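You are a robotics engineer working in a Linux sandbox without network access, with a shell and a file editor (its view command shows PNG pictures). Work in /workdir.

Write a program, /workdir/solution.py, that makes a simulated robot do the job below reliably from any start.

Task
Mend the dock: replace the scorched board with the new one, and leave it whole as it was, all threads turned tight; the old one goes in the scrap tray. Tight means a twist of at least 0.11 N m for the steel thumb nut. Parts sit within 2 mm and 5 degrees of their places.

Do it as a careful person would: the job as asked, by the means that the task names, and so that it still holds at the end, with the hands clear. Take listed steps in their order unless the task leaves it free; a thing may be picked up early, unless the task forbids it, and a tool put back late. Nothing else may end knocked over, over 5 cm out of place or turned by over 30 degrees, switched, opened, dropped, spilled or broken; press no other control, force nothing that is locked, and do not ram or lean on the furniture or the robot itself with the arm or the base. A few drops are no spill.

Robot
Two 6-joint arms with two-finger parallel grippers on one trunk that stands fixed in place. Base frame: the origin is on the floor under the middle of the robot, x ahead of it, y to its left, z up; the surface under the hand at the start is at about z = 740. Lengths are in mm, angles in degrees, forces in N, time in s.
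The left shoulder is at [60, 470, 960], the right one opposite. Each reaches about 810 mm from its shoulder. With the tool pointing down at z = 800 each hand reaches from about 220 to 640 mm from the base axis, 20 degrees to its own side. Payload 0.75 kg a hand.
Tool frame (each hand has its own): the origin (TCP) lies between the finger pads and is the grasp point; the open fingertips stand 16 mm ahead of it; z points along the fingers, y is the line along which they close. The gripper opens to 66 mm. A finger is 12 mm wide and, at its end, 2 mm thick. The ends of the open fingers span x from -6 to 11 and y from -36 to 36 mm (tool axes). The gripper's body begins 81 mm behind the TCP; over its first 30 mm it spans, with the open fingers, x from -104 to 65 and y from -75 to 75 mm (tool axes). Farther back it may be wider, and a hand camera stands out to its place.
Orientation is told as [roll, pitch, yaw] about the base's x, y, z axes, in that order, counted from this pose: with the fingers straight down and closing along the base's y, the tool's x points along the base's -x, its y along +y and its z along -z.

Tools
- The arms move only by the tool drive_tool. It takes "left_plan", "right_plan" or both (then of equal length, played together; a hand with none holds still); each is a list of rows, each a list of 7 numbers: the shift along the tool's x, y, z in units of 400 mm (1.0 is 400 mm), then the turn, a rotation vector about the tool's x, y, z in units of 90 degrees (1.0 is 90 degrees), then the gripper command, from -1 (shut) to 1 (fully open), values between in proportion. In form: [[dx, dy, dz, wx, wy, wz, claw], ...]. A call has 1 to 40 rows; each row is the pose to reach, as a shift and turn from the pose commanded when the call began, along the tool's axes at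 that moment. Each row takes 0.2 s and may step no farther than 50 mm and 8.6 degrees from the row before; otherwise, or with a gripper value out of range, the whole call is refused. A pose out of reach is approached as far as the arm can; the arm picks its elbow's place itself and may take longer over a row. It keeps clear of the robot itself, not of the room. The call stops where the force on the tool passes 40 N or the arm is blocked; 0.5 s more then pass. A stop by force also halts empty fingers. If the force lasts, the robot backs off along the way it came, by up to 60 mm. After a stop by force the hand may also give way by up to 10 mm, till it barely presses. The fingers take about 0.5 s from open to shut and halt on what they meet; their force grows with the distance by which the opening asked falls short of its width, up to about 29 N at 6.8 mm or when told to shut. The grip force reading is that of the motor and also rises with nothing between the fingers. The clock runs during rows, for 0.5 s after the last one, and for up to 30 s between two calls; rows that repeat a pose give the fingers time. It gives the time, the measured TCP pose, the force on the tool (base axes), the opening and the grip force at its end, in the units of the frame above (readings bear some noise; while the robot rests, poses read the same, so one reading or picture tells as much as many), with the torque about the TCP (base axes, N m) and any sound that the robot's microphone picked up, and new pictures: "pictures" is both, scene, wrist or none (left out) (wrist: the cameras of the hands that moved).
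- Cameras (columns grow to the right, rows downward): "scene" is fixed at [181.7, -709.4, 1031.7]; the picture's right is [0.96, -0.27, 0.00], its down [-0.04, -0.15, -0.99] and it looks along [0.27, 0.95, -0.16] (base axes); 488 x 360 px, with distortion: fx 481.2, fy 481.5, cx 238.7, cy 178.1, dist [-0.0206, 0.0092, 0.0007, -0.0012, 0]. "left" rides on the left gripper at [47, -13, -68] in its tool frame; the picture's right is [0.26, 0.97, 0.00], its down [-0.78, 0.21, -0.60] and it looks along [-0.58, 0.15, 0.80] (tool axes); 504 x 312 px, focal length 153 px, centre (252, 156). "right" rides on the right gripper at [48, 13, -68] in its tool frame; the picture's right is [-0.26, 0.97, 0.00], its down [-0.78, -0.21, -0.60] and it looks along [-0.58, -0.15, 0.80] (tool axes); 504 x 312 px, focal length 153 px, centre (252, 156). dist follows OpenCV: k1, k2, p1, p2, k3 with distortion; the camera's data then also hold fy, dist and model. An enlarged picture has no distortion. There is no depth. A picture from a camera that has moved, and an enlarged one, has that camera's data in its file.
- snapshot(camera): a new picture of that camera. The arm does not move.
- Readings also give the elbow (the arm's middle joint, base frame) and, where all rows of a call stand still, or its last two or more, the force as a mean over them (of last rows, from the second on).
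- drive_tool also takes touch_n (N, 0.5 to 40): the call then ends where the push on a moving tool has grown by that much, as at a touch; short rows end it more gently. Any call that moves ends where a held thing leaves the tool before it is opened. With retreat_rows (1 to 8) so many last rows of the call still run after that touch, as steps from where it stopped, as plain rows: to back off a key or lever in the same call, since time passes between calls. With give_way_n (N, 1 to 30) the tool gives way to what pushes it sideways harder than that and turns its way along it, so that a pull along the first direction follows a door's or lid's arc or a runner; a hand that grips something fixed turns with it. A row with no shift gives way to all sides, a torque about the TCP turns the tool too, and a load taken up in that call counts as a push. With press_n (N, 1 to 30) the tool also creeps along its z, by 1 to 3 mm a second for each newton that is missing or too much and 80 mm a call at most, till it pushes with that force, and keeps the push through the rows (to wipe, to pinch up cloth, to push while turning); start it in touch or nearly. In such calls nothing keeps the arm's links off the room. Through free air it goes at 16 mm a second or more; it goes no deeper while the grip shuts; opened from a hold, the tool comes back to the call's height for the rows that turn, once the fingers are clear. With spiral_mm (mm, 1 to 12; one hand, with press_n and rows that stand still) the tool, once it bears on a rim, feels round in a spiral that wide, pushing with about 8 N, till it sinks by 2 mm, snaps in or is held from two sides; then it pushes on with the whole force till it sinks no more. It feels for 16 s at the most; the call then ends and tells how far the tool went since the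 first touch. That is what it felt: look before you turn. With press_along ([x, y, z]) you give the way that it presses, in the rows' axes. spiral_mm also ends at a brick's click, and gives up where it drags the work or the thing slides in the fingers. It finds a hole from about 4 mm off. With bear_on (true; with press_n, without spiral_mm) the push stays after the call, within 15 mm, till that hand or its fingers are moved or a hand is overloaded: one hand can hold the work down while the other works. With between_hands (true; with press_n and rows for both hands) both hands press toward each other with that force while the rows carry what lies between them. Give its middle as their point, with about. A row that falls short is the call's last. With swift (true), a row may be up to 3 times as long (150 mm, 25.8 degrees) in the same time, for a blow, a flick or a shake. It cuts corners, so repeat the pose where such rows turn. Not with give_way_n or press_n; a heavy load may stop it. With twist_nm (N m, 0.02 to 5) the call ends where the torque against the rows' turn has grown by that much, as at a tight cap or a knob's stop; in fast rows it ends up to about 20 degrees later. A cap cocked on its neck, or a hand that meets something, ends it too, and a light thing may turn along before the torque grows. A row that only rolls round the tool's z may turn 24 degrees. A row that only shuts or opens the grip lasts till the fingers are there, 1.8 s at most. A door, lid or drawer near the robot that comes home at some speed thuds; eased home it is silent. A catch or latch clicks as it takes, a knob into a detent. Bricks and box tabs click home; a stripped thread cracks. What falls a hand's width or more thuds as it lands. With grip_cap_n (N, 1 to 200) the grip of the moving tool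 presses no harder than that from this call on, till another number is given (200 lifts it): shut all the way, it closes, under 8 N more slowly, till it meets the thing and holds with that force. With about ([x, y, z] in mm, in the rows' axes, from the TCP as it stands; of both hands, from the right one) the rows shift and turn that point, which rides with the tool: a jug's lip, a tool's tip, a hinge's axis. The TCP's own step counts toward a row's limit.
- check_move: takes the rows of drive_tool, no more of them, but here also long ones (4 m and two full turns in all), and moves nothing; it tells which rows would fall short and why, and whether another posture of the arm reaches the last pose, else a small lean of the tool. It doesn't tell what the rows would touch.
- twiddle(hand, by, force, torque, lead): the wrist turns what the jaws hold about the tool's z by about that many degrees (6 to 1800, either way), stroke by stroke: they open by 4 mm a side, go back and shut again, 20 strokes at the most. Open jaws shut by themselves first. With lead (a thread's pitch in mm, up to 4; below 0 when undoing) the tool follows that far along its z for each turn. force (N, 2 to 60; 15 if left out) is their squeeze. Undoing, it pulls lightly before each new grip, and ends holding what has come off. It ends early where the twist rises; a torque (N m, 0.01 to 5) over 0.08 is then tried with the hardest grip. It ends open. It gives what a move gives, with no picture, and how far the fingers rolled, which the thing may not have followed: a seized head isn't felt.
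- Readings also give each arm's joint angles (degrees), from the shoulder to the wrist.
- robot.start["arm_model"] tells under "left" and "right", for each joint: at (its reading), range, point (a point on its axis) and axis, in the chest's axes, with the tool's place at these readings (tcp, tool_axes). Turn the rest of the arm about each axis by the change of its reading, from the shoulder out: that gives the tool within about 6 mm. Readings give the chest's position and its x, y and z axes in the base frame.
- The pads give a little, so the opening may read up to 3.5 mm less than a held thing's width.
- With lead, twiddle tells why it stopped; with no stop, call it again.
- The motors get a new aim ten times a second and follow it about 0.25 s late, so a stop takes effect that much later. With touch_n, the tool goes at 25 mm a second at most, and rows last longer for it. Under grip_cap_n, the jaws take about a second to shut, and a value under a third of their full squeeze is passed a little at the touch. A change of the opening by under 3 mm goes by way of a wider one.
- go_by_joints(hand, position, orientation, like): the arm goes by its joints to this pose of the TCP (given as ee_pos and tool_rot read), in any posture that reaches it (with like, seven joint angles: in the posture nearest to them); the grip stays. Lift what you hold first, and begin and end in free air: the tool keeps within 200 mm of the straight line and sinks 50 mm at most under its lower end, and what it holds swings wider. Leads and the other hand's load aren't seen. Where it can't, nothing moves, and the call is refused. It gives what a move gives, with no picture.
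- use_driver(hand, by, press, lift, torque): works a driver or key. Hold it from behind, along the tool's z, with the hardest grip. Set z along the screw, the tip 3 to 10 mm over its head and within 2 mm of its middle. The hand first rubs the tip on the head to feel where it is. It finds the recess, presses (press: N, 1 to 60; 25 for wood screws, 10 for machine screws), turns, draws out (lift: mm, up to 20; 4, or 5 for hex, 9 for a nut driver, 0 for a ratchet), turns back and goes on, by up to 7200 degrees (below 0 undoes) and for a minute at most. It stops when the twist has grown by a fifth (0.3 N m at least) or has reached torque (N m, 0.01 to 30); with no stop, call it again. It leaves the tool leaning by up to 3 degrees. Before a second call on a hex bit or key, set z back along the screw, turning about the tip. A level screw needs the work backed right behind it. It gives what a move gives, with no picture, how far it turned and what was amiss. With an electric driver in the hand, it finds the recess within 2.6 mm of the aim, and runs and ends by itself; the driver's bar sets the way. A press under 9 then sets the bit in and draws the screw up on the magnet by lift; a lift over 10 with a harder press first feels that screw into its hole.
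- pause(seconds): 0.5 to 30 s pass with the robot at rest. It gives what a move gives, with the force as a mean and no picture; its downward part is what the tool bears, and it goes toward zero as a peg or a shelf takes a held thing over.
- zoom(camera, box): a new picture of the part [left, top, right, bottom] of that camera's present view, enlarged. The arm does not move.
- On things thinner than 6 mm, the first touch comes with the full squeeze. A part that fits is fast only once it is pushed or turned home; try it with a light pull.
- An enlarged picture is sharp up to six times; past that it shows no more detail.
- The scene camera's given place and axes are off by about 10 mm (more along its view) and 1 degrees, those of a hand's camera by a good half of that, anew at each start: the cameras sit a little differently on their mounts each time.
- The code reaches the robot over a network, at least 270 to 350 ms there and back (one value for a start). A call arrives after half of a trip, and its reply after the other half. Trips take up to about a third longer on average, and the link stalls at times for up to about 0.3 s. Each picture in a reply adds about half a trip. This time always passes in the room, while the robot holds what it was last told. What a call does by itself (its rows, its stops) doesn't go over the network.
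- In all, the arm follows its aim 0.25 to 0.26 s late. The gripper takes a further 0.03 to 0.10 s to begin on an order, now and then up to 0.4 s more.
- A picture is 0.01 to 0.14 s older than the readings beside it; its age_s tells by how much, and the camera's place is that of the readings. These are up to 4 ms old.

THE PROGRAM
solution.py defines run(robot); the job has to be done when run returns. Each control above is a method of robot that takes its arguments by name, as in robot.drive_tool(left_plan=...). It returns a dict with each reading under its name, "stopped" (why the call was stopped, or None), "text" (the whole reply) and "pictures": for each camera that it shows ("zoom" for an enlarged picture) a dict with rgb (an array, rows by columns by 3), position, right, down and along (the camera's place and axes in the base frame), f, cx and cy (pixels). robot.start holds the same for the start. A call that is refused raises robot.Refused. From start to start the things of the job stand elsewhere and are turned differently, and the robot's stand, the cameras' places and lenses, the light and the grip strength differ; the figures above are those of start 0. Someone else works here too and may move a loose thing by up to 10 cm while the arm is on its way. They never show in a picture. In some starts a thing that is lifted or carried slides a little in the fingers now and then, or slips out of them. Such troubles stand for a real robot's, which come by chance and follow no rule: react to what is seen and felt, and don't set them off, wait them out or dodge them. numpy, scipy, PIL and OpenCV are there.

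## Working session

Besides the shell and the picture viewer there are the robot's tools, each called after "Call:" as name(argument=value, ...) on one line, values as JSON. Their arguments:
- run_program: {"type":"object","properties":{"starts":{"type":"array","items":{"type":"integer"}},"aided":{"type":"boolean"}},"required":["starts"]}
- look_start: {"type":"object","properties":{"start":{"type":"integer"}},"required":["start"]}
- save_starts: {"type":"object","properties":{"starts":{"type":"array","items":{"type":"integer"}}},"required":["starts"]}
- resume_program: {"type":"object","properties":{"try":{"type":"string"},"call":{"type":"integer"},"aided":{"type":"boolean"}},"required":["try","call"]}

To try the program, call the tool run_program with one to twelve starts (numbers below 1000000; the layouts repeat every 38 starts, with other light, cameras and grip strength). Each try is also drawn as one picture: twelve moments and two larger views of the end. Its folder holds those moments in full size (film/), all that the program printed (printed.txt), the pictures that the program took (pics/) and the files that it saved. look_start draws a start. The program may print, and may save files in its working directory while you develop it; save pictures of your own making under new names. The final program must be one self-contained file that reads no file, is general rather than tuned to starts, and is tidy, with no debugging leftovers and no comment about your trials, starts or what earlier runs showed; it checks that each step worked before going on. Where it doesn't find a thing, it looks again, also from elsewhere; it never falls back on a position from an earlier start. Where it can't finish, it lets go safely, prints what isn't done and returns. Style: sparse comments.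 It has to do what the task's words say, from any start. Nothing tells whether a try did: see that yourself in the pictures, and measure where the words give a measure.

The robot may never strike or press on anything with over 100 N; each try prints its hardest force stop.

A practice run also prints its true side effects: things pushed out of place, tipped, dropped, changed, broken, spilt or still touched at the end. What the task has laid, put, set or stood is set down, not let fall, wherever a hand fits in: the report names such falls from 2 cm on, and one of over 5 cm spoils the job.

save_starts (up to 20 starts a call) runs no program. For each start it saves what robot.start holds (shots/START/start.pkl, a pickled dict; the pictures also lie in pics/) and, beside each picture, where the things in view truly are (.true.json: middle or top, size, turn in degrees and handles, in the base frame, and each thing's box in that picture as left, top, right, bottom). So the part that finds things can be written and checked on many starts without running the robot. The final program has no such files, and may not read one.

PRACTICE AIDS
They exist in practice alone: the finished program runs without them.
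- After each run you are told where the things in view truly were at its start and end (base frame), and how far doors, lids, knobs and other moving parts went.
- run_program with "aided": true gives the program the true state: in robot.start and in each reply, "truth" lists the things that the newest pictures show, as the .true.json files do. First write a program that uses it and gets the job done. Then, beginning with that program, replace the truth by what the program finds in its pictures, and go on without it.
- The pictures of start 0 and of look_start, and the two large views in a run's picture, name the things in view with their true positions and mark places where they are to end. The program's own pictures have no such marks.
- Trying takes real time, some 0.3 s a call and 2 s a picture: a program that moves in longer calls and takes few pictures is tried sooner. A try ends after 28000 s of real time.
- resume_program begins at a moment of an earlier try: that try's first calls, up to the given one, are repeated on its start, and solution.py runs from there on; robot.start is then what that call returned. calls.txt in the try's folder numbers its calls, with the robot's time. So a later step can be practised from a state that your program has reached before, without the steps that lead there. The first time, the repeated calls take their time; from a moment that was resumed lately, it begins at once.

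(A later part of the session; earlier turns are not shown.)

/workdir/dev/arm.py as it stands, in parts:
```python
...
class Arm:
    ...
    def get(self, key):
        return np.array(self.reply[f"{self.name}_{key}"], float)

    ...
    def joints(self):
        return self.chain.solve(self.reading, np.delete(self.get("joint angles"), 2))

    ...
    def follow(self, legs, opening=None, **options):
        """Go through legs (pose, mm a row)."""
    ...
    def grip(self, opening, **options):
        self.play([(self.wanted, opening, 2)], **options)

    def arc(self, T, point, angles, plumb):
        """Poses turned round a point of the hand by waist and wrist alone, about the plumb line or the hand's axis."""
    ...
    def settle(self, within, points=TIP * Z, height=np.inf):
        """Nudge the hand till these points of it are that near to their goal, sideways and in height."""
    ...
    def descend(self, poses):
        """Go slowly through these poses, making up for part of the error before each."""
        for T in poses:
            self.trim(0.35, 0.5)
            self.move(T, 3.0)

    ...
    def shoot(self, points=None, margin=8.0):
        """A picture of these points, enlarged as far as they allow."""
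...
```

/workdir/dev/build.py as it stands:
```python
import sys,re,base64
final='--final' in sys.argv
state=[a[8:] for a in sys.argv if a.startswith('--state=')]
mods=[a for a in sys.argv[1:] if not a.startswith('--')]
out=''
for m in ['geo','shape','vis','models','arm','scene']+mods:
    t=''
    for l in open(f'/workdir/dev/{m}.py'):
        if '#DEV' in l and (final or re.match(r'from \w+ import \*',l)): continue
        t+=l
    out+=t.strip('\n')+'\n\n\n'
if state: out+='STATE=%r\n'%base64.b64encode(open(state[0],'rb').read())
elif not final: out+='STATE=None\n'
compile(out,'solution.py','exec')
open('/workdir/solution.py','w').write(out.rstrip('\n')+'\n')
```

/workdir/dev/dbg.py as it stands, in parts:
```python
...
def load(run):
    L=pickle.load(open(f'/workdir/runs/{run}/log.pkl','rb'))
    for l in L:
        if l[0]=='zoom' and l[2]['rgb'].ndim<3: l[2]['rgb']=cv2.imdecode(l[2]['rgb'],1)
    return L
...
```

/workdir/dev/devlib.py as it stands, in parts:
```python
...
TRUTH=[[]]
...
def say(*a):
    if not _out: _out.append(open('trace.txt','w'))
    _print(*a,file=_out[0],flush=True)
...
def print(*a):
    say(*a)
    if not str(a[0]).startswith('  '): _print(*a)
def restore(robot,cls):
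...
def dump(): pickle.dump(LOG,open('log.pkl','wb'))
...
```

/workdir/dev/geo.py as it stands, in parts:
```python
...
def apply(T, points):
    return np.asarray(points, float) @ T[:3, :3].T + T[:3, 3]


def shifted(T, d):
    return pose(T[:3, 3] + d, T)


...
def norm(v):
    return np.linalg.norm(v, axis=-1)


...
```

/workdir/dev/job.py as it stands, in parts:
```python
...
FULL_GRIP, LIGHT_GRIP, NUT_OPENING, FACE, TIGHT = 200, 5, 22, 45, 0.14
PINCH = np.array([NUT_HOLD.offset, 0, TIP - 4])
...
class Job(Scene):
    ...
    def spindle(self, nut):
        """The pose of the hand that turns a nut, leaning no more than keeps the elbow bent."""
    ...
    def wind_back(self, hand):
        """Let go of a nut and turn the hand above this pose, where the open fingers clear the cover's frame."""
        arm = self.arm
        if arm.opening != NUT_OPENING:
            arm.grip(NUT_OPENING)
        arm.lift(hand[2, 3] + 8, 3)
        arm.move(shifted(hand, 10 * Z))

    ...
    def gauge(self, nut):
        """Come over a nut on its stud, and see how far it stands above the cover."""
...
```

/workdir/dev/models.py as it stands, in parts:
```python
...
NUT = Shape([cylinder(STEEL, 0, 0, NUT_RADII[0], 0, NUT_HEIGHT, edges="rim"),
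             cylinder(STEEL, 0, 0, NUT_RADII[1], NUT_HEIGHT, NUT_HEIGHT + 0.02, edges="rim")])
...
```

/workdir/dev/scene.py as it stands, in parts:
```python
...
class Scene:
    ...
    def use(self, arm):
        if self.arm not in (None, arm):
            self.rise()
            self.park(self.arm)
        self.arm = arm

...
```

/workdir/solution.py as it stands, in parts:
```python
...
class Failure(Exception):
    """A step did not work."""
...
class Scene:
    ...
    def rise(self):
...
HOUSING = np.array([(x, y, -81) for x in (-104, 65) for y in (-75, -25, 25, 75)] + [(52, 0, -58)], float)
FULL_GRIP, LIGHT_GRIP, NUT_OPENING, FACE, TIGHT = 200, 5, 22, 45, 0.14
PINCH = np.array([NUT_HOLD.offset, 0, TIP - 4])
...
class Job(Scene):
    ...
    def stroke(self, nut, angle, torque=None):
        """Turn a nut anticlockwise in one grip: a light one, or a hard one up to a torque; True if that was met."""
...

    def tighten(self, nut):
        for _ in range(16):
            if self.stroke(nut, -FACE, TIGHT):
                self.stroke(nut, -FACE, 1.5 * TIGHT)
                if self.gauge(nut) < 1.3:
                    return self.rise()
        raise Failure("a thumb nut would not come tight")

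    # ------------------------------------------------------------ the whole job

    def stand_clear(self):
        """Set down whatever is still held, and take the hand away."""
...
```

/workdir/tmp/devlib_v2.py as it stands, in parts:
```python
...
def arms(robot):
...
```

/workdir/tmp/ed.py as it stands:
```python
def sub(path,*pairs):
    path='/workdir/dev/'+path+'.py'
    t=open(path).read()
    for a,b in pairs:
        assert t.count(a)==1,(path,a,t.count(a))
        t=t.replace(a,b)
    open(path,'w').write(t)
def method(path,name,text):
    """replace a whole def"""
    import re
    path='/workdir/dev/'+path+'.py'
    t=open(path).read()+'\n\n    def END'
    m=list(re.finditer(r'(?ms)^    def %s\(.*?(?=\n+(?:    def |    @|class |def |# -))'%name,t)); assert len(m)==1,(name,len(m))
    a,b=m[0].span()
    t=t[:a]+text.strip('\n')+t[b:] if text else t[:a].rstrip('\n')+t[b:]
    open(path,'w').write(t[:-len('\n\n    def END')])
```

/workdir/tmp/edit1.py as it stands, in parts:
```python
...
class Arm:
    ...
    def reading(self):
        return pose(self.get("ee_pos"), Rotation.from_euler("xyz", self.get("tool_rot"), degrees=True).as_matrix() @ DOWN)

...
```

```bash
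cd /workdir; grep "^X" runs/049_start171/trace.txt | cut -c3- | head -24
```

```text
45 q7 -21.3 gap 13.8 T [-0.12 -0.07 -0.01] F [-0.1 -0.1  2.8] nut -67.0 cover -90.0
45 q7 -17.9 gap 13.8 T [ 0.08  0.18 -0.01] F [ 2.  -1.3  2.1] nut -67.0 cover -90.0
45 q7 -14.6 gap 13.5 T [-0.14 -0.1  -0.01] F [-3.8  4.   0.1] nut -67.0 cover -90.0
45 q7 -10.7 gap 13.5 T [ 0.08  0.2  -0.01] F [ 3.9 -2.4  4.7] nut -67.0 cover -90.0
45 q7 -7.1 gap 13.0 T [-0.12 -0.12  0.02] F [-0.8 -0.4 -0.3] nut -67.0 cover -90.0
45 q7 -3.9 gap 13.0 T [ 0.06  0.14 -0.02] F [ 1.  -1.7  1.6] nut -67.0 cover -90.0
45 q7 -1.2 gap 13.0 T [ 0.11  0.09 -0.04] F [ 4.2 -3.6  0.2] nut -67.0 cover -90.0
45 q7 2.2 gap 13.0 T [ 0.03  0.03 -0.05] F [0.4 0.8 1.7] nut -66.0 cover -90.0
45 q7 5.5 gap 13.0 T [ 0.04 -0.03 -0.06] F [ 0.   1.8 -0.8] nut -64.0 cover -90.0
45 q7 8.9 gap 13.0 T [ 0.05 -0.   -0.08] F [ 1.5 -1.  -0.4] nut -62.0 cover -90.0
45 q7 12.3 gap 13.0 T [-0.03 -0.07 -0.07] F [-1.6  1.2  0.3] nut -60.0 cover -90.0
45 q7 15.9 gap 13.0 T [-0.07 -0.08 -0.07] F [-2.1  2.6  0.1] nut -57.0 cover -90.0
45 q7 19.6 gap 13.0 T [-0.1  -0.06 -0.06] F [-6.4  6.2 -0.5] nut -54.0 cover -90.0
45 q7 23.0 gap 13.0 T [-0.12 -0.05 -0.05] F [-4.4  4.9  0.4] nut -51.0 cover -90.0
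45 q7 26.4 gap 13.0 T [-0.04 -0.06 -0.06] F [ 4.7 -3.6 -0.1] nut -48.0 cover -90.0
45 q7 30.1 gap 13.0 T [-0.03 -0.08 -0.06] F [ 3.1 -2.9  0.3] nut -46.0 cover -90.0
-45 q7 26.9 gap 13.0 T [0.13 0.11 0.05] F [-1.4  2.8 -0.4] nut -46.0 cover -90.0
-45 q7 23.7 gap 13.0 T [ 0.09 -0.01  0.05] F [ 1.  -2.5  5. ] nut -47.0 cover -90.0
-45 q7 20.4 gap 13.0 T [ 0.03 -0.1   0.05] F [-2.5  1.7  2.3] nut -49.0 cover -91.0
-45 q7 17.4 gap 13.0 T [0.15 0.16 0.06] F [ 0.9 -0.3  1.1] nut -52.0 cover -90.0
-45 q7 13.7 gap 13.0 T [0.12 0.14 0.06] F [ 0.1 -1.4  0.2] nut -53.0 cover -90.0
-45 q7 10.7 gap 13.0 T [0.01 0.04 0.07] F [ 2.4 -3.   1.6] nut -56.0 cover -90.0
-45 q7 7.2 gap 13.0 T [-0.06 -0.06  0.09] F [ 1.8 -2.8  4.2] nut -58.0 cover -90.0
-45 q7 3.6 gap 13.0 T [0.11 0.16 0.08] F [ 5.7 -6.1  4.6] nut -60.0 cover -90.0
```

```bash
cd /workdir; python3 - <<'E'
import pickle
L=pickle.load(open('runs/049_start171/log.pkl','rb'))
z=[l for l in L if l[0]=='zoom'][-1]
for t in z[3]['truth']: print(t)
d=[l for l in L if l[0]=='drive_tool'][-3]
print(d[3]['text'])
E
ls runs | tr '\n' ' '; grep -l "twist_nm\|twiddle" dev/e*.py
```

```text
{'name': 'new board', 'centre': [530.0, 95.0, 765.0], 'size': [82.0, 42.0, 15.0], 'yaw': -91.0, 'tilt': 0, 'foot_top_z': [757.0, 773.0]}
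{'name': 'dock cover', 'centre': [529.0, 95.0, 769.0], 'size': [130.0, 56.0, 33.0], 'yaw': -91.0, 'tilt': 0, 'foot_top_z': [752.0, 785.0]}
{'name': 'steel thumb nut', 'centre': [531.0, 150.0, 784.0], 'size': [15.0, 15.0, 11.0], 'yaw': -59.0, 'tilt': 0, 'foot_top_z': [779.0, 790.0]}
{'name': 'steel thumb nut', 'centre': [529.0, 45.0, 785.0], 'size': [15.0, 15.0, 11.0], 'yaw': -72.0, 'tilt': 0, 'foot_top_z': [779.0, 790.0]}
{'name': 'scrap tray', 'top': [403.0, 148.0, 744.0], 'size': [119.0, 79.0], 'yaw': -130.0}
{'name': 'dock base', 'centre': [530.0, 95.0, 767.0], 'size': [130.0, 56.0, 43.0], 'yaw': -91.0, 'tilt': 0, 'foot_top_z': [745.0, 788.0]}
{'name': 'scrap tray', 'centre': [403.0, 148.0, 750.0], 'size': [125.0, 85.0, 20.0], 'yaw': -130.0, 'tilt': 0, 'foot_top_z': [740.0, 760.0]}
{'name': 'dock leaflet', 'centre': [783.0, -9.0, 873.0], 'size': [420.0, 193.0, 265.0], 'yaw': -90.0, 'tilt': 0, 'foot_top_z': [740.0, 1005.0]}
{'name': 'middle frame', 'centre': [640.0, -430.0, 751.0], 'size': [150.0, 128.0, 23.0], 'yaw': -92.0, 'tilt': 0, 'foot_top_z': [740.0, 763.0]}
time: 1779.7
left_ee_pos: [529.1, 49.3, 797.3]
left_tool_rot: [-2.2, -16.6, -56.8]
left_contact_force: [-0.4, 0.5, 0.8]
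left_wrist_torque: [-0.06, -0.18, 0.14]
left_finger_gap: 13.5
left_grip_force: 21.7
left_joint angles: [39.7, 58.7, 0.0, 46.1, 8.0, 60.2, -20.5]
left_elbow: [281.0, 287.1, 1065.1]
right_ee_pos: [279.0, -401.0, 981.9]
right_tool_rot: [-1.6, 0.1, -0.8]
right_contact_force: [0.1, 0.8, -0.8]
right_wrist_torque: [0.0, -0.02, 0.0]
right_finger_gap: 66.0
right_grip_force: 0.1
right_joint angles: [18.8, -22.1, 0.0, 127.4, -1.5, 75.4, 19.9]
right_elbow: [5.1, -489.1, 1260.2]
left joints allow a turn about the tool's z of: [150.0, -190.0]
chest position: [-0.0, 0.1, 960.1]
chest axes: [[1.0, 0.0, 0.0001], [0.0, 1.0, 0.0], [-0.0001, 0.0, 1.0]]
002_start1 004_start2 005_start24 006_start0 006_start38 007_start0 007_start16 007_start26 007_start3 007_start32 007_start36 008_start0 008_start38 009_start3 010_start0 010_start3 011_start0 011_start3 012_start0 012_start3 013_start3 014_start3 015_start0 015_start3 016_start3 017_start0 017_start3 018_start3 019_start3 020_start3 021_start3 022_start3 023_start3 024_start0 024_start19 024_start22 024_start9 025_start0 025_start9 026_start0 026_start9 027_start0 028_start0 029_start0 030_start0 031_start19 031_start9 032_start9 033_start9 034_start9 035_start19 035_start9 036_start9 037_start9 038_start19 038_start9 039_start19 039_start9 040_start15 040_start19 040_start35 040_start9 041_start36 042_start36 043_start119 043_start129 043_start133 043_start140 043_start148 043_start150 044_start150 045_start133 046_start133 047_start150 048_start157 048_start160 048_start171 048_start178 048_start186 048_start188 049_start171 dev/e1.py
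dev/e13.py
dev/e14.py
dev/e15.py
```

```bash
cd /workdir/dev; cat > e24.py <<'E'
def run(robot):
    job, done = restore(robot, Job)
    try:
        nut = max(job.nuts, key=lambda n: n.T[1, 3])
        job.use(job.arms[1])
        arm = job.arm
        job.gauge(nut)
        for angle in (45, 45, -45, -45, -45):
            start, *arc = arm.arc(job.spindle(nut), PINCH, np.linspace(-angle / 2, angle / 2, 13), True)
            job.wind_back(start)
            arm.descend([shifted(start, 3 * Z), start])
            arm.settle(2.0, height=2.0)
            arm.way[1] = 0.15
            arm.grip(0, grip_cap_n=FULL_GRIP)
            for T in arc:
                arm.follow([(T, 30)])
                ts = [arm.get("wrist_torque")]
                for _ in range(2):
                    ts.append(np.array(robot.pause(seconds=0.5)[arm.name + "_wrist_torque"]))
                arm.shoot(apply(nut.T, NUT.points), 60)
                t = [t for t in TRUTH[0] if 'nut' in t['name'] and norm(np.array(t['centre'][:2]) - nut.T[:2, 3]) < 20]
                c = [t for t in TRUTH[0] if 'cover' in t['name']]
                say("X", angle, "q7 %.1f lag %.2f" % (arm.joints[5], arm.command[5] - arm.joints[5]), "gap", arm.gap, arm.get("grip_force"), "T", -np.array(ts) @ arm.reading[:3, 2], "nut", t and t[0]['yaw'], "cover", c and c[0]['yaw'])
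        arm.grip(NUT_OPENING)
    finally:
        dump()
E
python3 build.py devlib job e24 --state=../runs/048_start171/state_52.pkl
```

```text
(no output)
```

Call:
resume_program(try="048_start171", call=52, aided=true)

```text
start 171: the program ran to its end; ended at 401 s after 280 calls; force stops 0; side effects: none; picture: runs/050_start171/film.png
truly, at the start (base frame, mm): new board middle [470.0, -49.0, 748.0], turned 99.0 degrees; dock cover middle [530.0, 95.0, 768.0], turned -90.0 degrees; steel thumb nut middle [530.0, 150.0, 784.0], turned -90.0 degrees; steel thumb nut middle [530.0, 45.0, 784.0], turned -90.0 degrees; scrap tray top [403.0, 148.0, 744.0], turned -130.0 degrees; scrap tray middle [403.0, 148.0, 750.0], turned -130.0 degrees; dock base middle [530.0, 95.0, 766.0], turned -90.0 degrees
truly, at the end (base frame, mm): new board middle [470.0, -49.0, 748.0], turned 99.0 degrees; dock cover middle [530.0, 95.0, 768.0], turned -91.0 degrees; steel thumb nut middle [530.0, 150.0, 784.0], turned -109.0 degrees; steel thumb nut middle [529.0, 45.0, 784.0], turned -90.0 degrees; scrap tray top [403.0, 148.0, 744.0], turned -130.0 degrees; dock base middle [530.0, 95.0, 766.0], turned -91.0 degrees; scrap tray middle [403.0, 148.0, 750.0], turned -130.0 degrees; dock leaflet middle [783.0, -9.0, 873.0], turned -90.0 degrees; middle frame middle [640.0, -430.0, 751.0], turned -92.0 degrees
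```

```bash
cd /workdir; grep "^X" runs/050_start171/trace.txt | cut -c3-; cd dev; python3 build.py devlib job e24 --state=../runs/048_start188/state_53.pkl
```

```text
45 q7 -16.3 lag 0.07 gap 13.5 22.0 T [-0.08  0.01 -0.04] nut -85.0 cover -90.0
45 q7 -12.3 lag -0.03 gap 13.5 21.8 T [-0.01  0.03 -0.01] nut -82.0 cover -90.0
45 q7 -8.7 lag 0.22 gap 13.5 22.6 T [-0.03 -0.02 -0.01] nut -78.0 cover -90.0
45 q7 -4.8 lag 0.17 gap 13.5 22.2 T [-0.01  0.01 -0.03] nut -74.0 cover -90.0
45 q7 -1.0 lag 0.31 gap 13.5 22.2 T [ 0.   -0.01 -0.04] nut -70.0 cover -90.0
45 q7 3.0 lag 0.15 gap 13.5 22.3 T [-0.    0.    0.03] nut -66.0 cover -90.0
45 q7 6.9 lag 0.12 gap 13.5 22.0 T [ 0.03 -0.04  0.02] nut -63.0 cover -90.0
45 q7 10.6 lag 0.28 gap 13.5 21.2 T [ 0.02  0.   -0.03] nut -59.0 cover -90.0
45 q7 14.5 lag 0.25 gap 13.5 22.0 T [ 0.   -0.02 -0.01] nut -55.0 cover -90.0
45 q7 18.4 lag 0.27 gap 13.5 21.6 T [-0.02  0.    0.01] nut -51.0 cover -90.0
45 q7 22.1 lag 0.43 gap 13.5 22.0 T [ 0.   -0.03 -0.04] nut -47.0 cover -90.0
45 q7 26.0 lag 0.36 gap 13.5 21.9 T [-0.02 -0.06  0.  ] nut -43.0 cover -90.0
45 q7 -16.6 lag 0.26 gap 13.2 22.0 T [0.01 0.01 0.02] nut -38.0 cover -90.0
45 q7 -12.7 lag 0.18 gap 13.2 21.8 T [-0.03 -0.02 -0.01] nut -34.0 cover -90.0
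45 q7 -8.7 lag 0.09 gap 13.2 21.8 T [-0.01 -0.02  0.02] nut -30.0 cover -90.0
45 q7 -5.0 lag 0.29 gap 13.2 21.9 T [-0.    0.   -0.02] nut -26.0 cover -90.0
45 q7 -0.9 lag 0.04 gap 13.2 21.4 T [-0.02  0.   -0.01] nut -22.0 cover -90.0
45 q7 2.7 lag 0.30 gap 13.0 21.8 T [-0.03 -0.01 -0.02] nut -16.0 cover -90.0
45 q7 6.8 lag 0.07 gap 13.0 21.7 T [ 0.03 -0.01 -0.03] nut -12.0 cover -90.0
45 q7 10.5 lag 0.30 gap 13.0 22.2 T [-0.04  0.    0.02] nut -8.0 cover -90.0
45 q7 14.2 lag 0.43 gap 13.0 22.2 T [-0.01 -0.02 -0.02] nut -4.0 cover -90.0
45 q7 18.4 lag 0.07 gap 13.0 21.5 T [-0.02 -0.06 -0.02] nut 0.0 cover -90.0
45 q7 22.1 lag 0.31 gap 13.0 21.8 T [-0.03  0.01  0.  ] nut 4.0 cover -90.0
45 q7 26.1 lag 0.18 gap 13.0 22.1 T [-0.03 -0.    0.01] nut 8.0 cover -90.0
-45 q7 22.1 lag -0.31 gap 13.0 21.8 T [-0.03 -0.01 -0.01] nut 4.0 cover -90.0
-45 q7 18.3 lag -0.32 gap 13.0 21.8 T [0.04 0.02 0.02] nut 1.0 cover -90.0
-45 q7 14.2 lag -0.16 gap 13.0 21.9 T [-0.   -0.04 -0.01] nut -2.0 cover -90.0
-45 q7 10.7 lag -0.48 gap 13.0 21.8 T [-0.02  0.04  0.03] nut -6.0 cover -90.0
-45 q7 6.4 lag -0.11 gap 13.0 21.8 T [ 0.03  0.01 -0.01] nut -9.0 cover -90.0
-45 q7 3.1 lag -0.66 gap 13.0 21.5 T [ 0.03  0.05 -0.03] nut -13.0 cover -90.0
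-45 q7 -1.3 lag -0.08 gap 13.0 22.2 T [-0.01  0.   -0.01] nut -17.0 cover -90.0
-45 q7 -5.1 lag -0.17 gap 13.0 22.1 T [ 0.06 -0.02 -0.01] nut -20.0 cover -90.0
-45 q7 -8.6 lag -0.61 gap 13.0 21.9 T [ 0.    0.02 -0.04] nut -23.0 cover -91.0
-45 q7 -12.8 lag -0.25 gap 13.0 21.7 T [0.02 0.03 0.04] nut -27.0 cover -90.0
-45 q7 -16.3 lag -0.60 gap 13.0 21.7 T [-0.01  0.05  0.01] nut -31.0 cover -90.0
-45 q7 -20.3 lag -0.47 gap 13.0 22.1 T [-0.04 -0.01  0.02] nut -34.0 cover -90.0
-45 q7 22.3 lag -0.47 gap 13.0 21.8 T [0.06 0.03 0.04] nut -38.0 cover -90.0
-45 q7 18.0 lag -0.05 gap 13.0 21.7 T [ 0.   -0.03  0.01] nut -42.0 cover -90.0
-45 q7 14.7 lag -0.59 gap 13.0 22.1 T [0.01 0.01 0.01] nut -45.0 cover -90.0
-45 q7 10.5 lag -0.33 gap 13.0 22.3 T [-0.01  0.02  0.01] nut -49.0 cover -90.0
-45 q7 6.7 lag -0.35 gap 13.0 21.8 T [0.02 0.04 0.06] nut -53.0 cover -90.0
-45 q7 2.6 lag -0.18 gap 13.0 22.0 T [-0.    0.01  0.01] nut -57.0 cover -90.0
-45 q7 -0.6 lag -0.83 gap 13.0 21.8 T [0.04 0.04 0.02] nut -60.0 cover -90.0
-45 q7 -4.5 lag -0.78 gap 13.0 22.0 T [0.06 0.05 0.02] nut -64.0 cover -90.0
-45 q7 -8.8 lag -0.37 gap 13.0 21.8 T [ 0.02 -0.01 -0.  ] nut -68.0 cover -90.0
-45 q7 -12.8 lag -0.24 gap 13.0 21.5 T [0.02 0.02 0.03] nut -71.0 cover -90.0
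-45 q7 -16.3 lag -0.64 gap 13.0 22.4 T [0.02 0.01 0.04] nut -75.0 cover -90.0
-45 q7 -20.7 lag -0.10 gap 13.0 21.6 T [ 0.06  0.01 -0.01] nut -79.0 cover -90.0
-45 q7 22.4 lag -0.46 gap 13.0 21.9 T [0.08 0.04 0.02] nut -82.0 cover -90.0
-45 q7 18.5 lag -0.47 gap 13.0 22.0 T [0.06 0.01 0.04] nut -86.0 cover -90.0
-45 q7 14.4 lag -0.25 gap 13.0 21.7 T [0.1  0.01 0.06] nut -89.0 cover -90.0
-45 q7 11.1 lag -0.75 gap 13.0 22.0 T [0.13 0.05 0.03] nut -92.0 cover -90.0
-45 q7 7.0 lag -0.59 gap 13.0 22.4 T [ 0.13  0.1  -0.01] nut -95.0 cover -90.0
-45 q7 3.3 lag -0.70 gap 13.0 21.7 T [0.12 0.09 0.02] nut -98.0 cover -91.0
-45 q7 -0.8 lag -0.47 gap 13.0 21.8 T [0.16 0.1  0.06] nut -102.0 cover -90.0
-45 q7 -4.2 lag -1.00 gap 13.0 22.0 T [0.17 0.09 0.08] nut -105.0 cover -90.0
-45 q7 -8.4 lag -0.67 gap 13.2 21.9 T [0.16 0.09 0.1 ] nut -106.0 cover -90.0
-45 q7 -12.2 lag -0.79 gap 13.5 21.9 T [0.12 0.09 0.05] nut -107.0 cover -91.0
-45 q7 -16.1 lag -0.75 gap 13.5 22.3 T [0.15 0.13 0.06] nut -108.0 cover -91.0
-45 q7 -20.0 lag -0.74 gap 13.8 21.6 T [0.13 0.12 0.05] nut -109.0 cover -91.0
```

Call:
resume_program(try="048_start188", call=53, aided=true)

```text
start 188: the program ran to its end; ended at 352 s after 278 calls; force stops 0; side effects: none; picture: runs/051_start188/film.png
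truly, at the start (base frame, mm): new board middle [316.0, -125.0, 748.0], turned -168.0 degrees; dock cover middle [330.0, 95.0, 768.0], turned -90.0 degrees; steel thumb nut middle [330.0, 150.0, 784.0], turned -90.0 degrees; steel thumb nut middle [330.0, 45.0, 784.0], turned -90.0 degrees; scrap tray top [439.0, 197.0, 744.0], turned -76.0 degrees; dock base middle [330.0, 95.0, 766.0], turned -90.0 degrees; scrap tray middle [439.0, 197.0, 750.0], turned -76.0 degrees; dock leaflet middle [657.0, 48.0, 873.0], turned -79.0 degrees
truly, at the end (base frame, mm): new board middle [316.0, -125.0, 748.0], turned -168.0 degrees; dock cover middle [330.0, 95.0, 768.0], turned -91.0 degrees; steel thumb nut middle [331.0, 150.0, 784.0], turned -123.0 degrees; steel thumb nut middle [329.0, 45.0, 784.0], turned -90.0 degrees; scrap tray top [439.0, 197.0, 744.0], turned -76.0 degrees; dock base middle [330.0, 95.0, 766.0], turned -91.0 degrees; scrap tray middle [439.0, 197.0, 750.0], turned -76.0 degrees; middle frame middle [440.0, -430.0, 751.0], turned -92.0 degrees; dock leaflet middle [657.0, 48.0, 873.0], turned -79.0 degrees; screen unit middle [570.0, -440.0, 746.0], turned -88.0 degrees; back shell middle [445.0, -650.0, 763.0], turned -90.0 degrees
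```

```bash
cd /workdir; grep "^X" runs/051_start188/trace.txt | cut -c3-
```

```text
45 q7 -15.5 lag 0.46 gap 12.8 33.3 T [-0.1  -0.07 -0.07] nut -90.0 cover -90.0
45 q7 -11.7 lag 0.42 gap 12.8 33.4 T [-0.08 -0.05 -0.02] nut -86.0 cover -90.0
45 q7 -8.3 lag 0.71 gap 12.8 32.7 T [-0.07 -0.04 -0.05] nut -83.0 cover -90.0
45 q7 -4.2 lag 0.34 gap 12.8 33.5 T [ 0.   -0.03 -0.05] nut -79.0 cover -90.0
45 q7 -0.9 lag 0.74 gap 12.8 33.4 T [-0.04 -0.07 -0.08] nut -75.0 cover -90.0
45 q7 3.5 lag 0.13 gap 12.8 33.4 T [-0.03 -0.01 -0.05] nut -71.0 cover -90.0
45 q7 6.7 lag 0.61 gap 12.8 33.3 T [-0.08 -0.04 -0.07] nut -68.0 cover -90.0
45 q7 11.0 lag 0.09 gap 12.8 33.5 T [ 0.02 -0.03 -0.  ] nut -64.0 cover -90.0
45 q7 14.1 lag 0.68 gap 12.8 32.9 T [-0.07 -0.05 -0.05] nut -61.0 cover -90.0
45 q7 18.4 lag 0.13 gap 12.8 33.0 T [-0.04  0.   -0.02] nut -56.0 cover -90.0
45 q7 21.6 lag 0.68 gap 12.8 33.4 T [-0.02 -0.03 -0.04] nut -53.0 cover -90.0
45 q7 25.5 lag 0.46 gap 12.8 33.3 T [-0.08 -0.03 -0.06] nut -49.0 cover -90.0
45 q7 -15.3 lag 0.33 gap 12.8 33.0 T [-0.05 -0.07 -0.04] nut -45.0 cover -90.0
45 q7 -11.8 lag 0.62 gap 12.8 33.1 T [-0.06 -0.05 -0.04] nut -42.0 cover -90.0
45 q7 -7.9 lag 0.40 gap 12.8 32.6 T [-0.06 -0.04 -0.08] nut -38.0 cover -90.0
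45 q7 -4.2 lag 0.48 gap 12.8 33.4 T [-0.05 -0.01 -0.  ] nut -34.0 cover -90.0
45 q7 -0.5 lag 0.45 gap 12.8 32.9 T [-0.04 -0.04 -0.02] nut -30.0 cover -90.0
45 q7 3.2 lag 0.56 gap 12.8 32.9 T [-0.04 -0.03 -0.05] nut -27.0 cover -90.0
45 q7 7.0 lag 0.43 gap 12.8 32.6 T [-0.03 -0.02 -0.02] nut -23.0 cover -90.0
45 q7 10.4 lag 0.80 gap 12.8 32.6 T [-0.04 -0.02 -0.03] nut -20.0 cover -90.0
45 q7 14.7 lag 0.18 gap 12.8 32.8 T [0.01 0.   0.02] nut -15.0 cover -90.0
45 q7 18.1 lag 0.59 gap 12.8 33.2 T [-0.01 -0.05 -0.05] nut -12.0 cover -90.0
45 q7 21.8 lag 0.59 gap 12.8 33.6 T [-0.02 -0.05 -0.06] nut -8.0 cover -90.0
45 q7 25.8 lag 0.26 gap 12.8 33.0 T [ 0.01  0.02 -0.02] nut -4.0 cover -90.0
-45 q7 22.2 lag -0.42 gap 12.8 32.8 T [0.06 0.05 0.05] nut -8.0 cover -90.0
-45 q7 18.7 lag -0.58 gap 12.8 33.3 T [0.04 0.05 0.04] nut -12.0 cover -90.0
-45 q7 14.8 lag -0.45 gap 12.8 33.3 T [0.05 0.07 0.05] nut -15.0 cover -90.0
-45 q7 10.5 lag 0.14 gap 12.8 33.4 T [-0.    0.02 -0.03] nut -20.0 cover -90.0
-45 q7 7.2 lag -0.35 gap 12.8 32.8 T [0.04 0.02 0.04] nut -23.0 cover -90.0
-45 q7 3.2 lag -0.09 gap 12.8 33.3 T [ 0.03  0.04 -0.  ] nut -27.0 cover -90.0
-45 q7 -0.2 lag -0.40 gap 12.8 33.0 T [0.07 0.06 0.03] nut -30.0 cover -90.0
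-45 q7 -4.0 lag -0.31 gap 12.8 32.9 T [ 0.01  0.02 -0.03] nut -34.0 cover -90.0
-45 q7 -7.6 lag -0.46 gap 12.8 33.1 T [0.05 0.07 0.04] nut -38.0 cover -90.0
-45 q7 -11.4 lag -0.35 gap 12.8 33.3 T [0.03 0.07 0.03] nut -42.0 cover -90.0
-45 q7 -15.1 lag -0.36 gap 12.8 33.3 T [ 0.03 -0.    0.03] nut -46.0 cover -90.0
-45 q7 -18.8 lag -0.47 gap 12.8 33.5 T [0.09 0.02 0.03] nut -49.0 cover -90.0
-45 q7 21.8 lag 0.01 gap 12.8 32.6 T [0.03 0.   0.  ] nut -53.0 cover -90.0
-45 q7 18.1 lag -0.02 gap 12.8 32.9 T [0.07 0.08 0.04] nut -57.0 cover -90.0
-45 q7 14.5 lag -0.12 gap 12.8 33.1 T [0.03 0.03 0.04] nut -61.0 cover -90.0
-45 q7 11.1 lag -0.50 gap 12.8 32.8 T [0.04 0.06 0.04] nut -64.0 cover -90.0
-45 q7 7.5 lag -0.57 gap 12.8 32.7 T [0.05 0.05 0.06] nut -68.0 cover -90.0
-45 q7 3.8 lag -0.57 gap 12.8 33.0 T [0.07 0.06 0.08] nut -72.0 cover -90.0
-45 q7 -0.2 lag -0.39 gap 12.8 32.7 T [ 0.09 -0.01  0.04] nut -76.0 cover -90.0
-45 q7 -3.7 lag -0.53 gap 12.8 32.9 T [0.04 0.02 0.06] nut -79.0 cover -90.0
-45 q7 -7.4 lag -0.64 gap 12.8 33.0 T [0.1  0.08 0.03] nut -83.0 cover -90.0
-45 q7 -11.3 lag -0.40 gap 12.8 33.3 T [0.05 0.04 0.01] nut -87.0 cover -90.0
-45 q7 -14.7 lag -0.73 gap 12.8 32.8 T [0.09 0.09 0.06] nut -90.0 cover -90.0
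-45 q7 -18.5 lag -0.71 gap 12.8 33.1 T [0.15 0.13 0.07] nut -94.0 cover -91.0
-45 q7 22.6 lag -0.85 gap 12.8 32.9 T [0.15 0.08 0.12] nut -97.0 cover -91.0
-45 q7 18.9 lag -0.84 gap 12.8 32.9 T [0.16 0.1  0.07] nut -101.0 cover -91.0
-45 q7 15.2 lag -0.88 gap 12.8 32.7 T [0.25 0.14 0.11] nut -104.0 cover -91.0
-45 q7 11.6 lag -0.97 gap 12.8 32.9 T [0.23 0.15 0.17] nut -107.0 cover -91.0
-45 q7 7.3 lag -0.40 gap 12.8 32.9 T [0.19 0.07 0.07] nut -110.0 cover -91.0
-45 q7 4.2 lag -1.08 gap 12.8 33.5 T [0.24 0.2  0.16] nut -113.0 cover -91.0
-45 q7 0.3 lag -0.89 gap 12.8 33.0 T [0.28 0.2  0.16] nut -116.0 cover -91.0
-45 q7 -3.0 lag -1.30 gap 13.1 33.8 T [0.3  0.22 0.15] nut -118.0 cover -91.0
-45 q7 -6.7 lag -1.32 gap 13.1 32.8 T [0.29 0.26 0.19] nut -120.0 cover -91.0
-45 q7 -10.5 lag -1.30 gap 13.4 32.7 T [0.27 0.23 0.2 ] nut -121.0 cover -91.0
-45 q7 -14.3 lag -1.22 gap 13.4 33.1 T [0.22 0.16 0.15] nut -122.0 cover -91.0
-45 q7 -17.8 lag -1.40 gap 13.4 33.3 T [0.23 0.17 0.11] nut -123.0 cover -91.0
```

```bash
cd /workdir/tmp; python3 - <<'E'
from ed import *
method('job','tighten','''
    def tighten(self, nut):
        """Turn a nut till it has borne the twist twice; the harder stroke between may be more than the grip can give."""
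        for _ in range(12):
            if self.stroke(nut, -FACE, TIGHT):
                twist = next((t for t in (1.6 * TIGHT, TIGHT) if self.stroke(nut, -FACE, t)), None)
                if twist and self.gauge(nut) < 1.3:
                    print(f"A thumb nut is down and has borne {twist:.2f} N m.")
                    return self.rise()
        raise Failure("a thumb nut would not come tight")
''')
sub('job',('200, 5, 22, 45, 0.14','200, 5, 22, 45, 0.13'))
E
cd ../dev; python3 build.py job --final; wc ../solution.py; grep -n "DEV\|TRUTH\|LOG" ../solution.py
```

```text
 1681  9803 81099 ../solution.py
```

Call:
run_program(starts=[1000,1001])

```text
start 1000: the program ran to its end; ended at 824 s after 546 calls; force stops 0; side effects: none; picture: runs/052_start1000/film.png
truly, at the start (base frame, mm): new board middle [262.0, 31.0, 748.0], turned 17.0 degrees; dock cover middle [430.0, 95.0, 768.0], turned -90.0 degrees; steel thumb nut middle [430.0, 150.0, 784.0], turned -90.0 degrees; steel thumb nut middle [430.0, 45.0, 784.0], turned -90.0 degrees; scrap tray top [548.0, 214.0, 744.0], turned -82.0 degrees; scrap tray middle [548.0, 214.0, 750.0], turned -82.0 degrees; dock base middle [430.0, 95.0, 766.0], turned -90.0 degrees
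truly, at the end (base frame, mm): new board middle [262.0, 31.0, 748.0], turned 17.0 degrees; dock cover middle [295.0, 187.0, 756.0], turned -91.0 degrees; steel thumb nut middle [297.0, -51.0, 745.0], turned -65.0 degrees; steel thumb nut middle [388.0, 250.0, 745.0], turned -34.0 degrees; scorched board middle [484.0, 76.0, 755.0], turned -28.0 degrees; scrap tray top [551.0, 215.0, 744.0], turned -81.0 degrees; middle frame middle [540.0, -430.0, 751.0], turned -92.0 degrees; scrap tray middle [551.0, 215.0, 750.0], turned -81.0 degrees; dock base middle [430.0, 95.0, 766.0], turned -90.0 degrees; back shell middle [545.0, -650.0, 763.0], turned -90.0 degrees
Trying again: the left arm fell short (stopped in row 8 (left hand): the held thing left the tool; the commanded pose is now the measured one).
Trying again: the scrap tray was not where it had been.
Trying again: the scrap tray was not where it had been.
Trying again: the scrap tray was not where it had been.
Trying again: the scrap tray was not where it had been.
Trying again: the left arm fell short (stopped in row 6 (left hand): the held thing left the tool; the commanded pose is now the measured one).
Trying again: the scrap tray was not where it had been.
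Trying again: the scrap tray was not where it had been.
Trying again: the scrap tray was not where it had been.
Stopped: too many tries with the scorched board failed. Not done: put the scorched board in the tray, fit the new board, put the cover back, tighten the second thumb nut, tighten the first thumb nut.

start 1001: the program ran to its end; ended at 1257 s after 778 calls; force stops 0; side effects: none; picture: runs/052_start1001/film.png
truly, at the start (base frame, mm): new board middle [307.0, 154.0, 748.0], turned 118.0 degrees; dock cover middle [430.0, 145.0, 768.0], turned -90.0 degrees; steel thumb nut middle [430.0, 200.0, 784.0], turned -90.0 degrees; steel thumb nut middle [430.0, 95.0, 784.0], turned -90.0 degrees; scrap tray top [541.0, 278.0, 744.0], turned -68.0 degrees; dock base middle [430.0, 145.0, 766.0], turned -90.0 degrees; scrap tray middle [541.0, 278.0, 750.0], turned -68.0 degrees
truly, at the end (base frame, mm): new board middle [430.0, 145.0, 765.0], turned -91.0 degrees; dock cover middle [429.0, 145.0, 768.0], turned -91.0 degrees; steel thumb nut middle [430.0, 200.0, 784.0], turned -60.0 degrees; steel thumb nut middle [429.0, 95.0, 784.0], turned -70.0 degrees; scrap tray top [541.0, 278.0, 744.0], turned -68.0 degrees; middle frame middle [540.0, -380.0, 751.0], turned -92.0 degrees; scrap tray middle [541.0, 278.0, 750.0], turned -68.0 degrees; dock base middle [430.0, 145.0, 766.0], turned -91.0 degrees; back shell middle [545.0, -600.0, 763.0], turned -90.0 degrees
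A thumb nut is down and has borne 0.13 N m.
A thumb nut is down and has borne 0.13 N m.
The dock is mended.
```

View /workdir/runs/052_start1000/film.png

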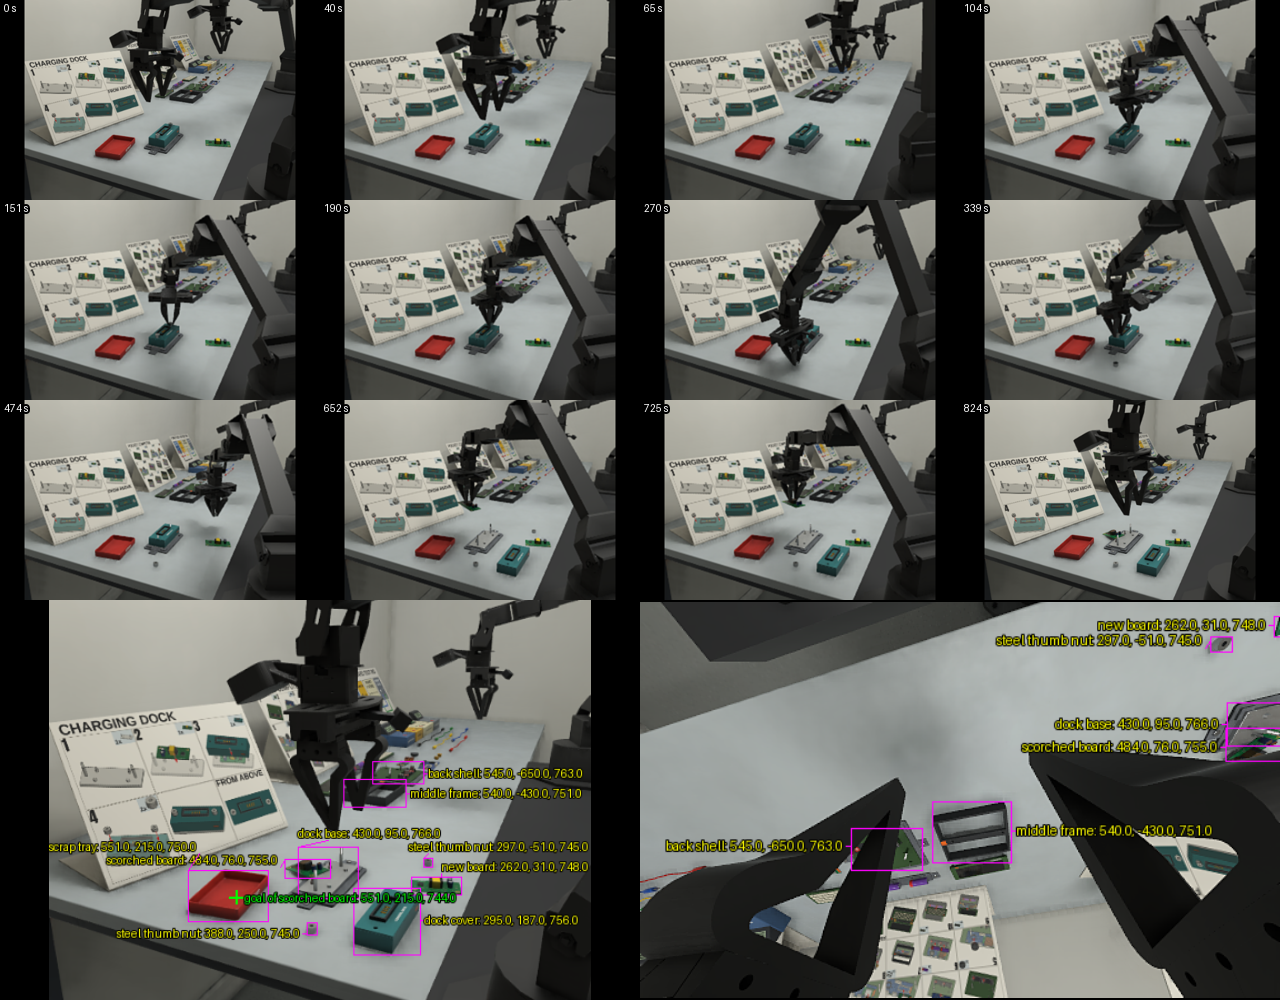

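```bash
cd /workdir; ls runs/052_start1000/pics | tail -50 | tr '\n' ' '; grep -n "" runs/052_start1000/calls.txt | sed -n 395,440p | cut -d: -f2- | tr '\n' ';'; cat tmp/mont.py; cat tmp/g.py
```

```text
514_zoom.json 514_zoom.png 516_zoom.json 516_zoom.png 519_zoom.json 519_zoom.png 520_zoom.json 520_zoom.png 521_zoom.json 521_zoom.png 523_zoom.json 523_zoom.png 524_zoom.json 524_zoom.png 526_zoom.json 526_zoom.png 527_zoom.json 527_zoom.png 530_zoom.json 530_zoom.png 533_zoom.json 533_zoom.png 534_zoom.json 534_zoom.png 535_zoom.json 535_zoom.png 537_zoom.json 537_zoom.png 538_zoom.json 538_zoom.png 540_zoom.json 540_zoom.png 541_zoom.json 541_zoom.png 543_zoom.json 543_zoom.png 546_zoom.json 546_zoom.png 547_zoom.json 547_zoom.png 548_zoom.json 548_zoom.png 550_zoom.json 550_zoom.png 551_zoom.json 551_zoom.png 553_zoom.json 553_zoom.png 554_zoom.json 554_zoom.png 395 611.1 s zoom;396 611.8 s zoom;397 614.7 s drive_tool;398 615.0 s zoom;399 615.6 s zoom;400 618.4 s drive_tool;401 618.7 s zoom;402 619.3 s zoom;403 622.0 s drive_tool;404 622.4 s zoom;405 624.7 s drive_tool;406 627.0 s drive_tool;407 627.3 s zoom;408 628.1 s zoom;409 628.6 s zoom;410 629.2 s zoom;411 632.2 s drive_tool;412 632.5 s zoom;413 633.0 s zoom;414 635.6 s drive_tool;415 635.9 s zoom;416 636.4 s zoom;417 639.8 s drive_tool;418 640.1 s zoom;419 642.2 s drive_tool;420 644.5 s drive_tool;421 644.8 s zoom;422 645.5 s zoom;423 646.1 s zoom;424 648.9 s drive_tool;425 649.2 s zoom;426 649.7 s zoom;427 652.5 s drive_tool;428 652.8 s zoom;429 653.4 s zoom;430 656.7 s drive_tool;431 657.0 s zoom;432 659.1 s drive_tool;433 661.4 s drive_tool;434 661.7 s zoom;435 662.4 s zoom;436 663.0 s zoom;437 665.9 s drive_tool;438 666.3 s zoom;439 666.8 s zoom;440 669.6 s drive_tool;import sys,pickle,numpy as np,cv2
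def mont(ims,cols):
    h=max(i.shape[0] for i in ims);w=max(i.shape[1] for i in ims)
    rows=(len(ims)+cols-1)//cols
    o=np.zeros((rows*h,cols*w,3),np.uint8)
    for k,i in enumerate(ims):
        o[k//cols*h:k//cols*h+i.shape[0],k%cols*w:k%cols*w+i.shape[1]]=i
    return o
if __name__=='__main__':
    out=sys.argv[1];cols=int(sys.argv[2])
    ims=[]
    for f in sys.argv[3:]:
        i=cv2.imread(f); cv2.putText(i,f[-22:],(3,12),0,0.4,(0,255,255),1); ims.append(i)
    cv2.imwrite(out,mont(ims,cols))
# plain pictures with only the best fit
import sys; sys.path.insert(0,'/workdir/dev')
from dbg import *
import models
from models import *
cols=int(sys.argv[1]); sc=float(sys.argv[2]); ims=[]; L=None
for a in sys.argv[3:]:
    if '_' in a: L=load(a); continue
    raw=a.endswith('r'); i=int(a.rstrip('r')); l=L[i-1]
    if l[0]!='zoom': print(i,'no zoom'); continue
    v=View(l[2],l[4]@l[3]['mount'],l[3]['tint']); fits=[]; txt=str(i)
    for f in sorted(l[3]['fits'],key=lambda f:-f['score'])[:0 if raw else 1]:
        s=getattr(models,f['shape']); oth=[(fingers(l[3]['gap']),l[4])]+[(getattr(models,n),t) for n,t in f['others'] if hasattr(models,n)]
        e=Edges(v,s,f['found'],oth,3); txt+=' %s %.2f %.2f'%(f['shape'],f['score'],f['support'])
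        if not len(e.pixel): continue
        off,q=e.search(2); F=Fit(f['found']); F.matches=[(e,e.pixel+e.normal*off[:,None],q)]; fits.append(F)
    ims.append(draw(v,fits,sc=sc,text=txt))
sheet(ims,cols)
```

```bash
cd /workdir/dev; python3 build.py devlib job devrun; cd ..; python3 tmp/mont.py tmp/a.png 3 runs/052_start1000/pics/{404,407,409,410,412,415,416,418,421}_zoom.png 2>&1 | tail -1; ls runs/052_start1000/pics | grep png | sed -n 95,135p | tr '\n' ' '
```

```text
AttributeError: 'NoneType' object has no attribute 'shape'
470_zoom.png 472_zoom.png 473_zoom.png 476_zoom.png 477_zoom.png 479_zoom.png 482_zoom.png 483_zoom.png 484_zoom.png 486_zoom.png 487_zoom.png 489_zoom.png 490_zoom.png 495_zoom.png 496_zoom.png 498_zoom.png 502_zoom.png 505_zoom.png 514_zoom.png 516_zoom.png 519_zoom.png 520_zoom.png 521_zoom.png 523_zoom.png 524_zoom.png 526_zoom.png 527_zoom.png 530_zoom.png 533_zoom.png 534_zoom.png 535_zoom.png 537_zoom.png 538_zoom.png 540_zoom.png 541_zoom.png 543_zoom.png 546_zoom.png 547_zoom.png 548_zoom.png 550_zoom.png 551_zoom.png 
```

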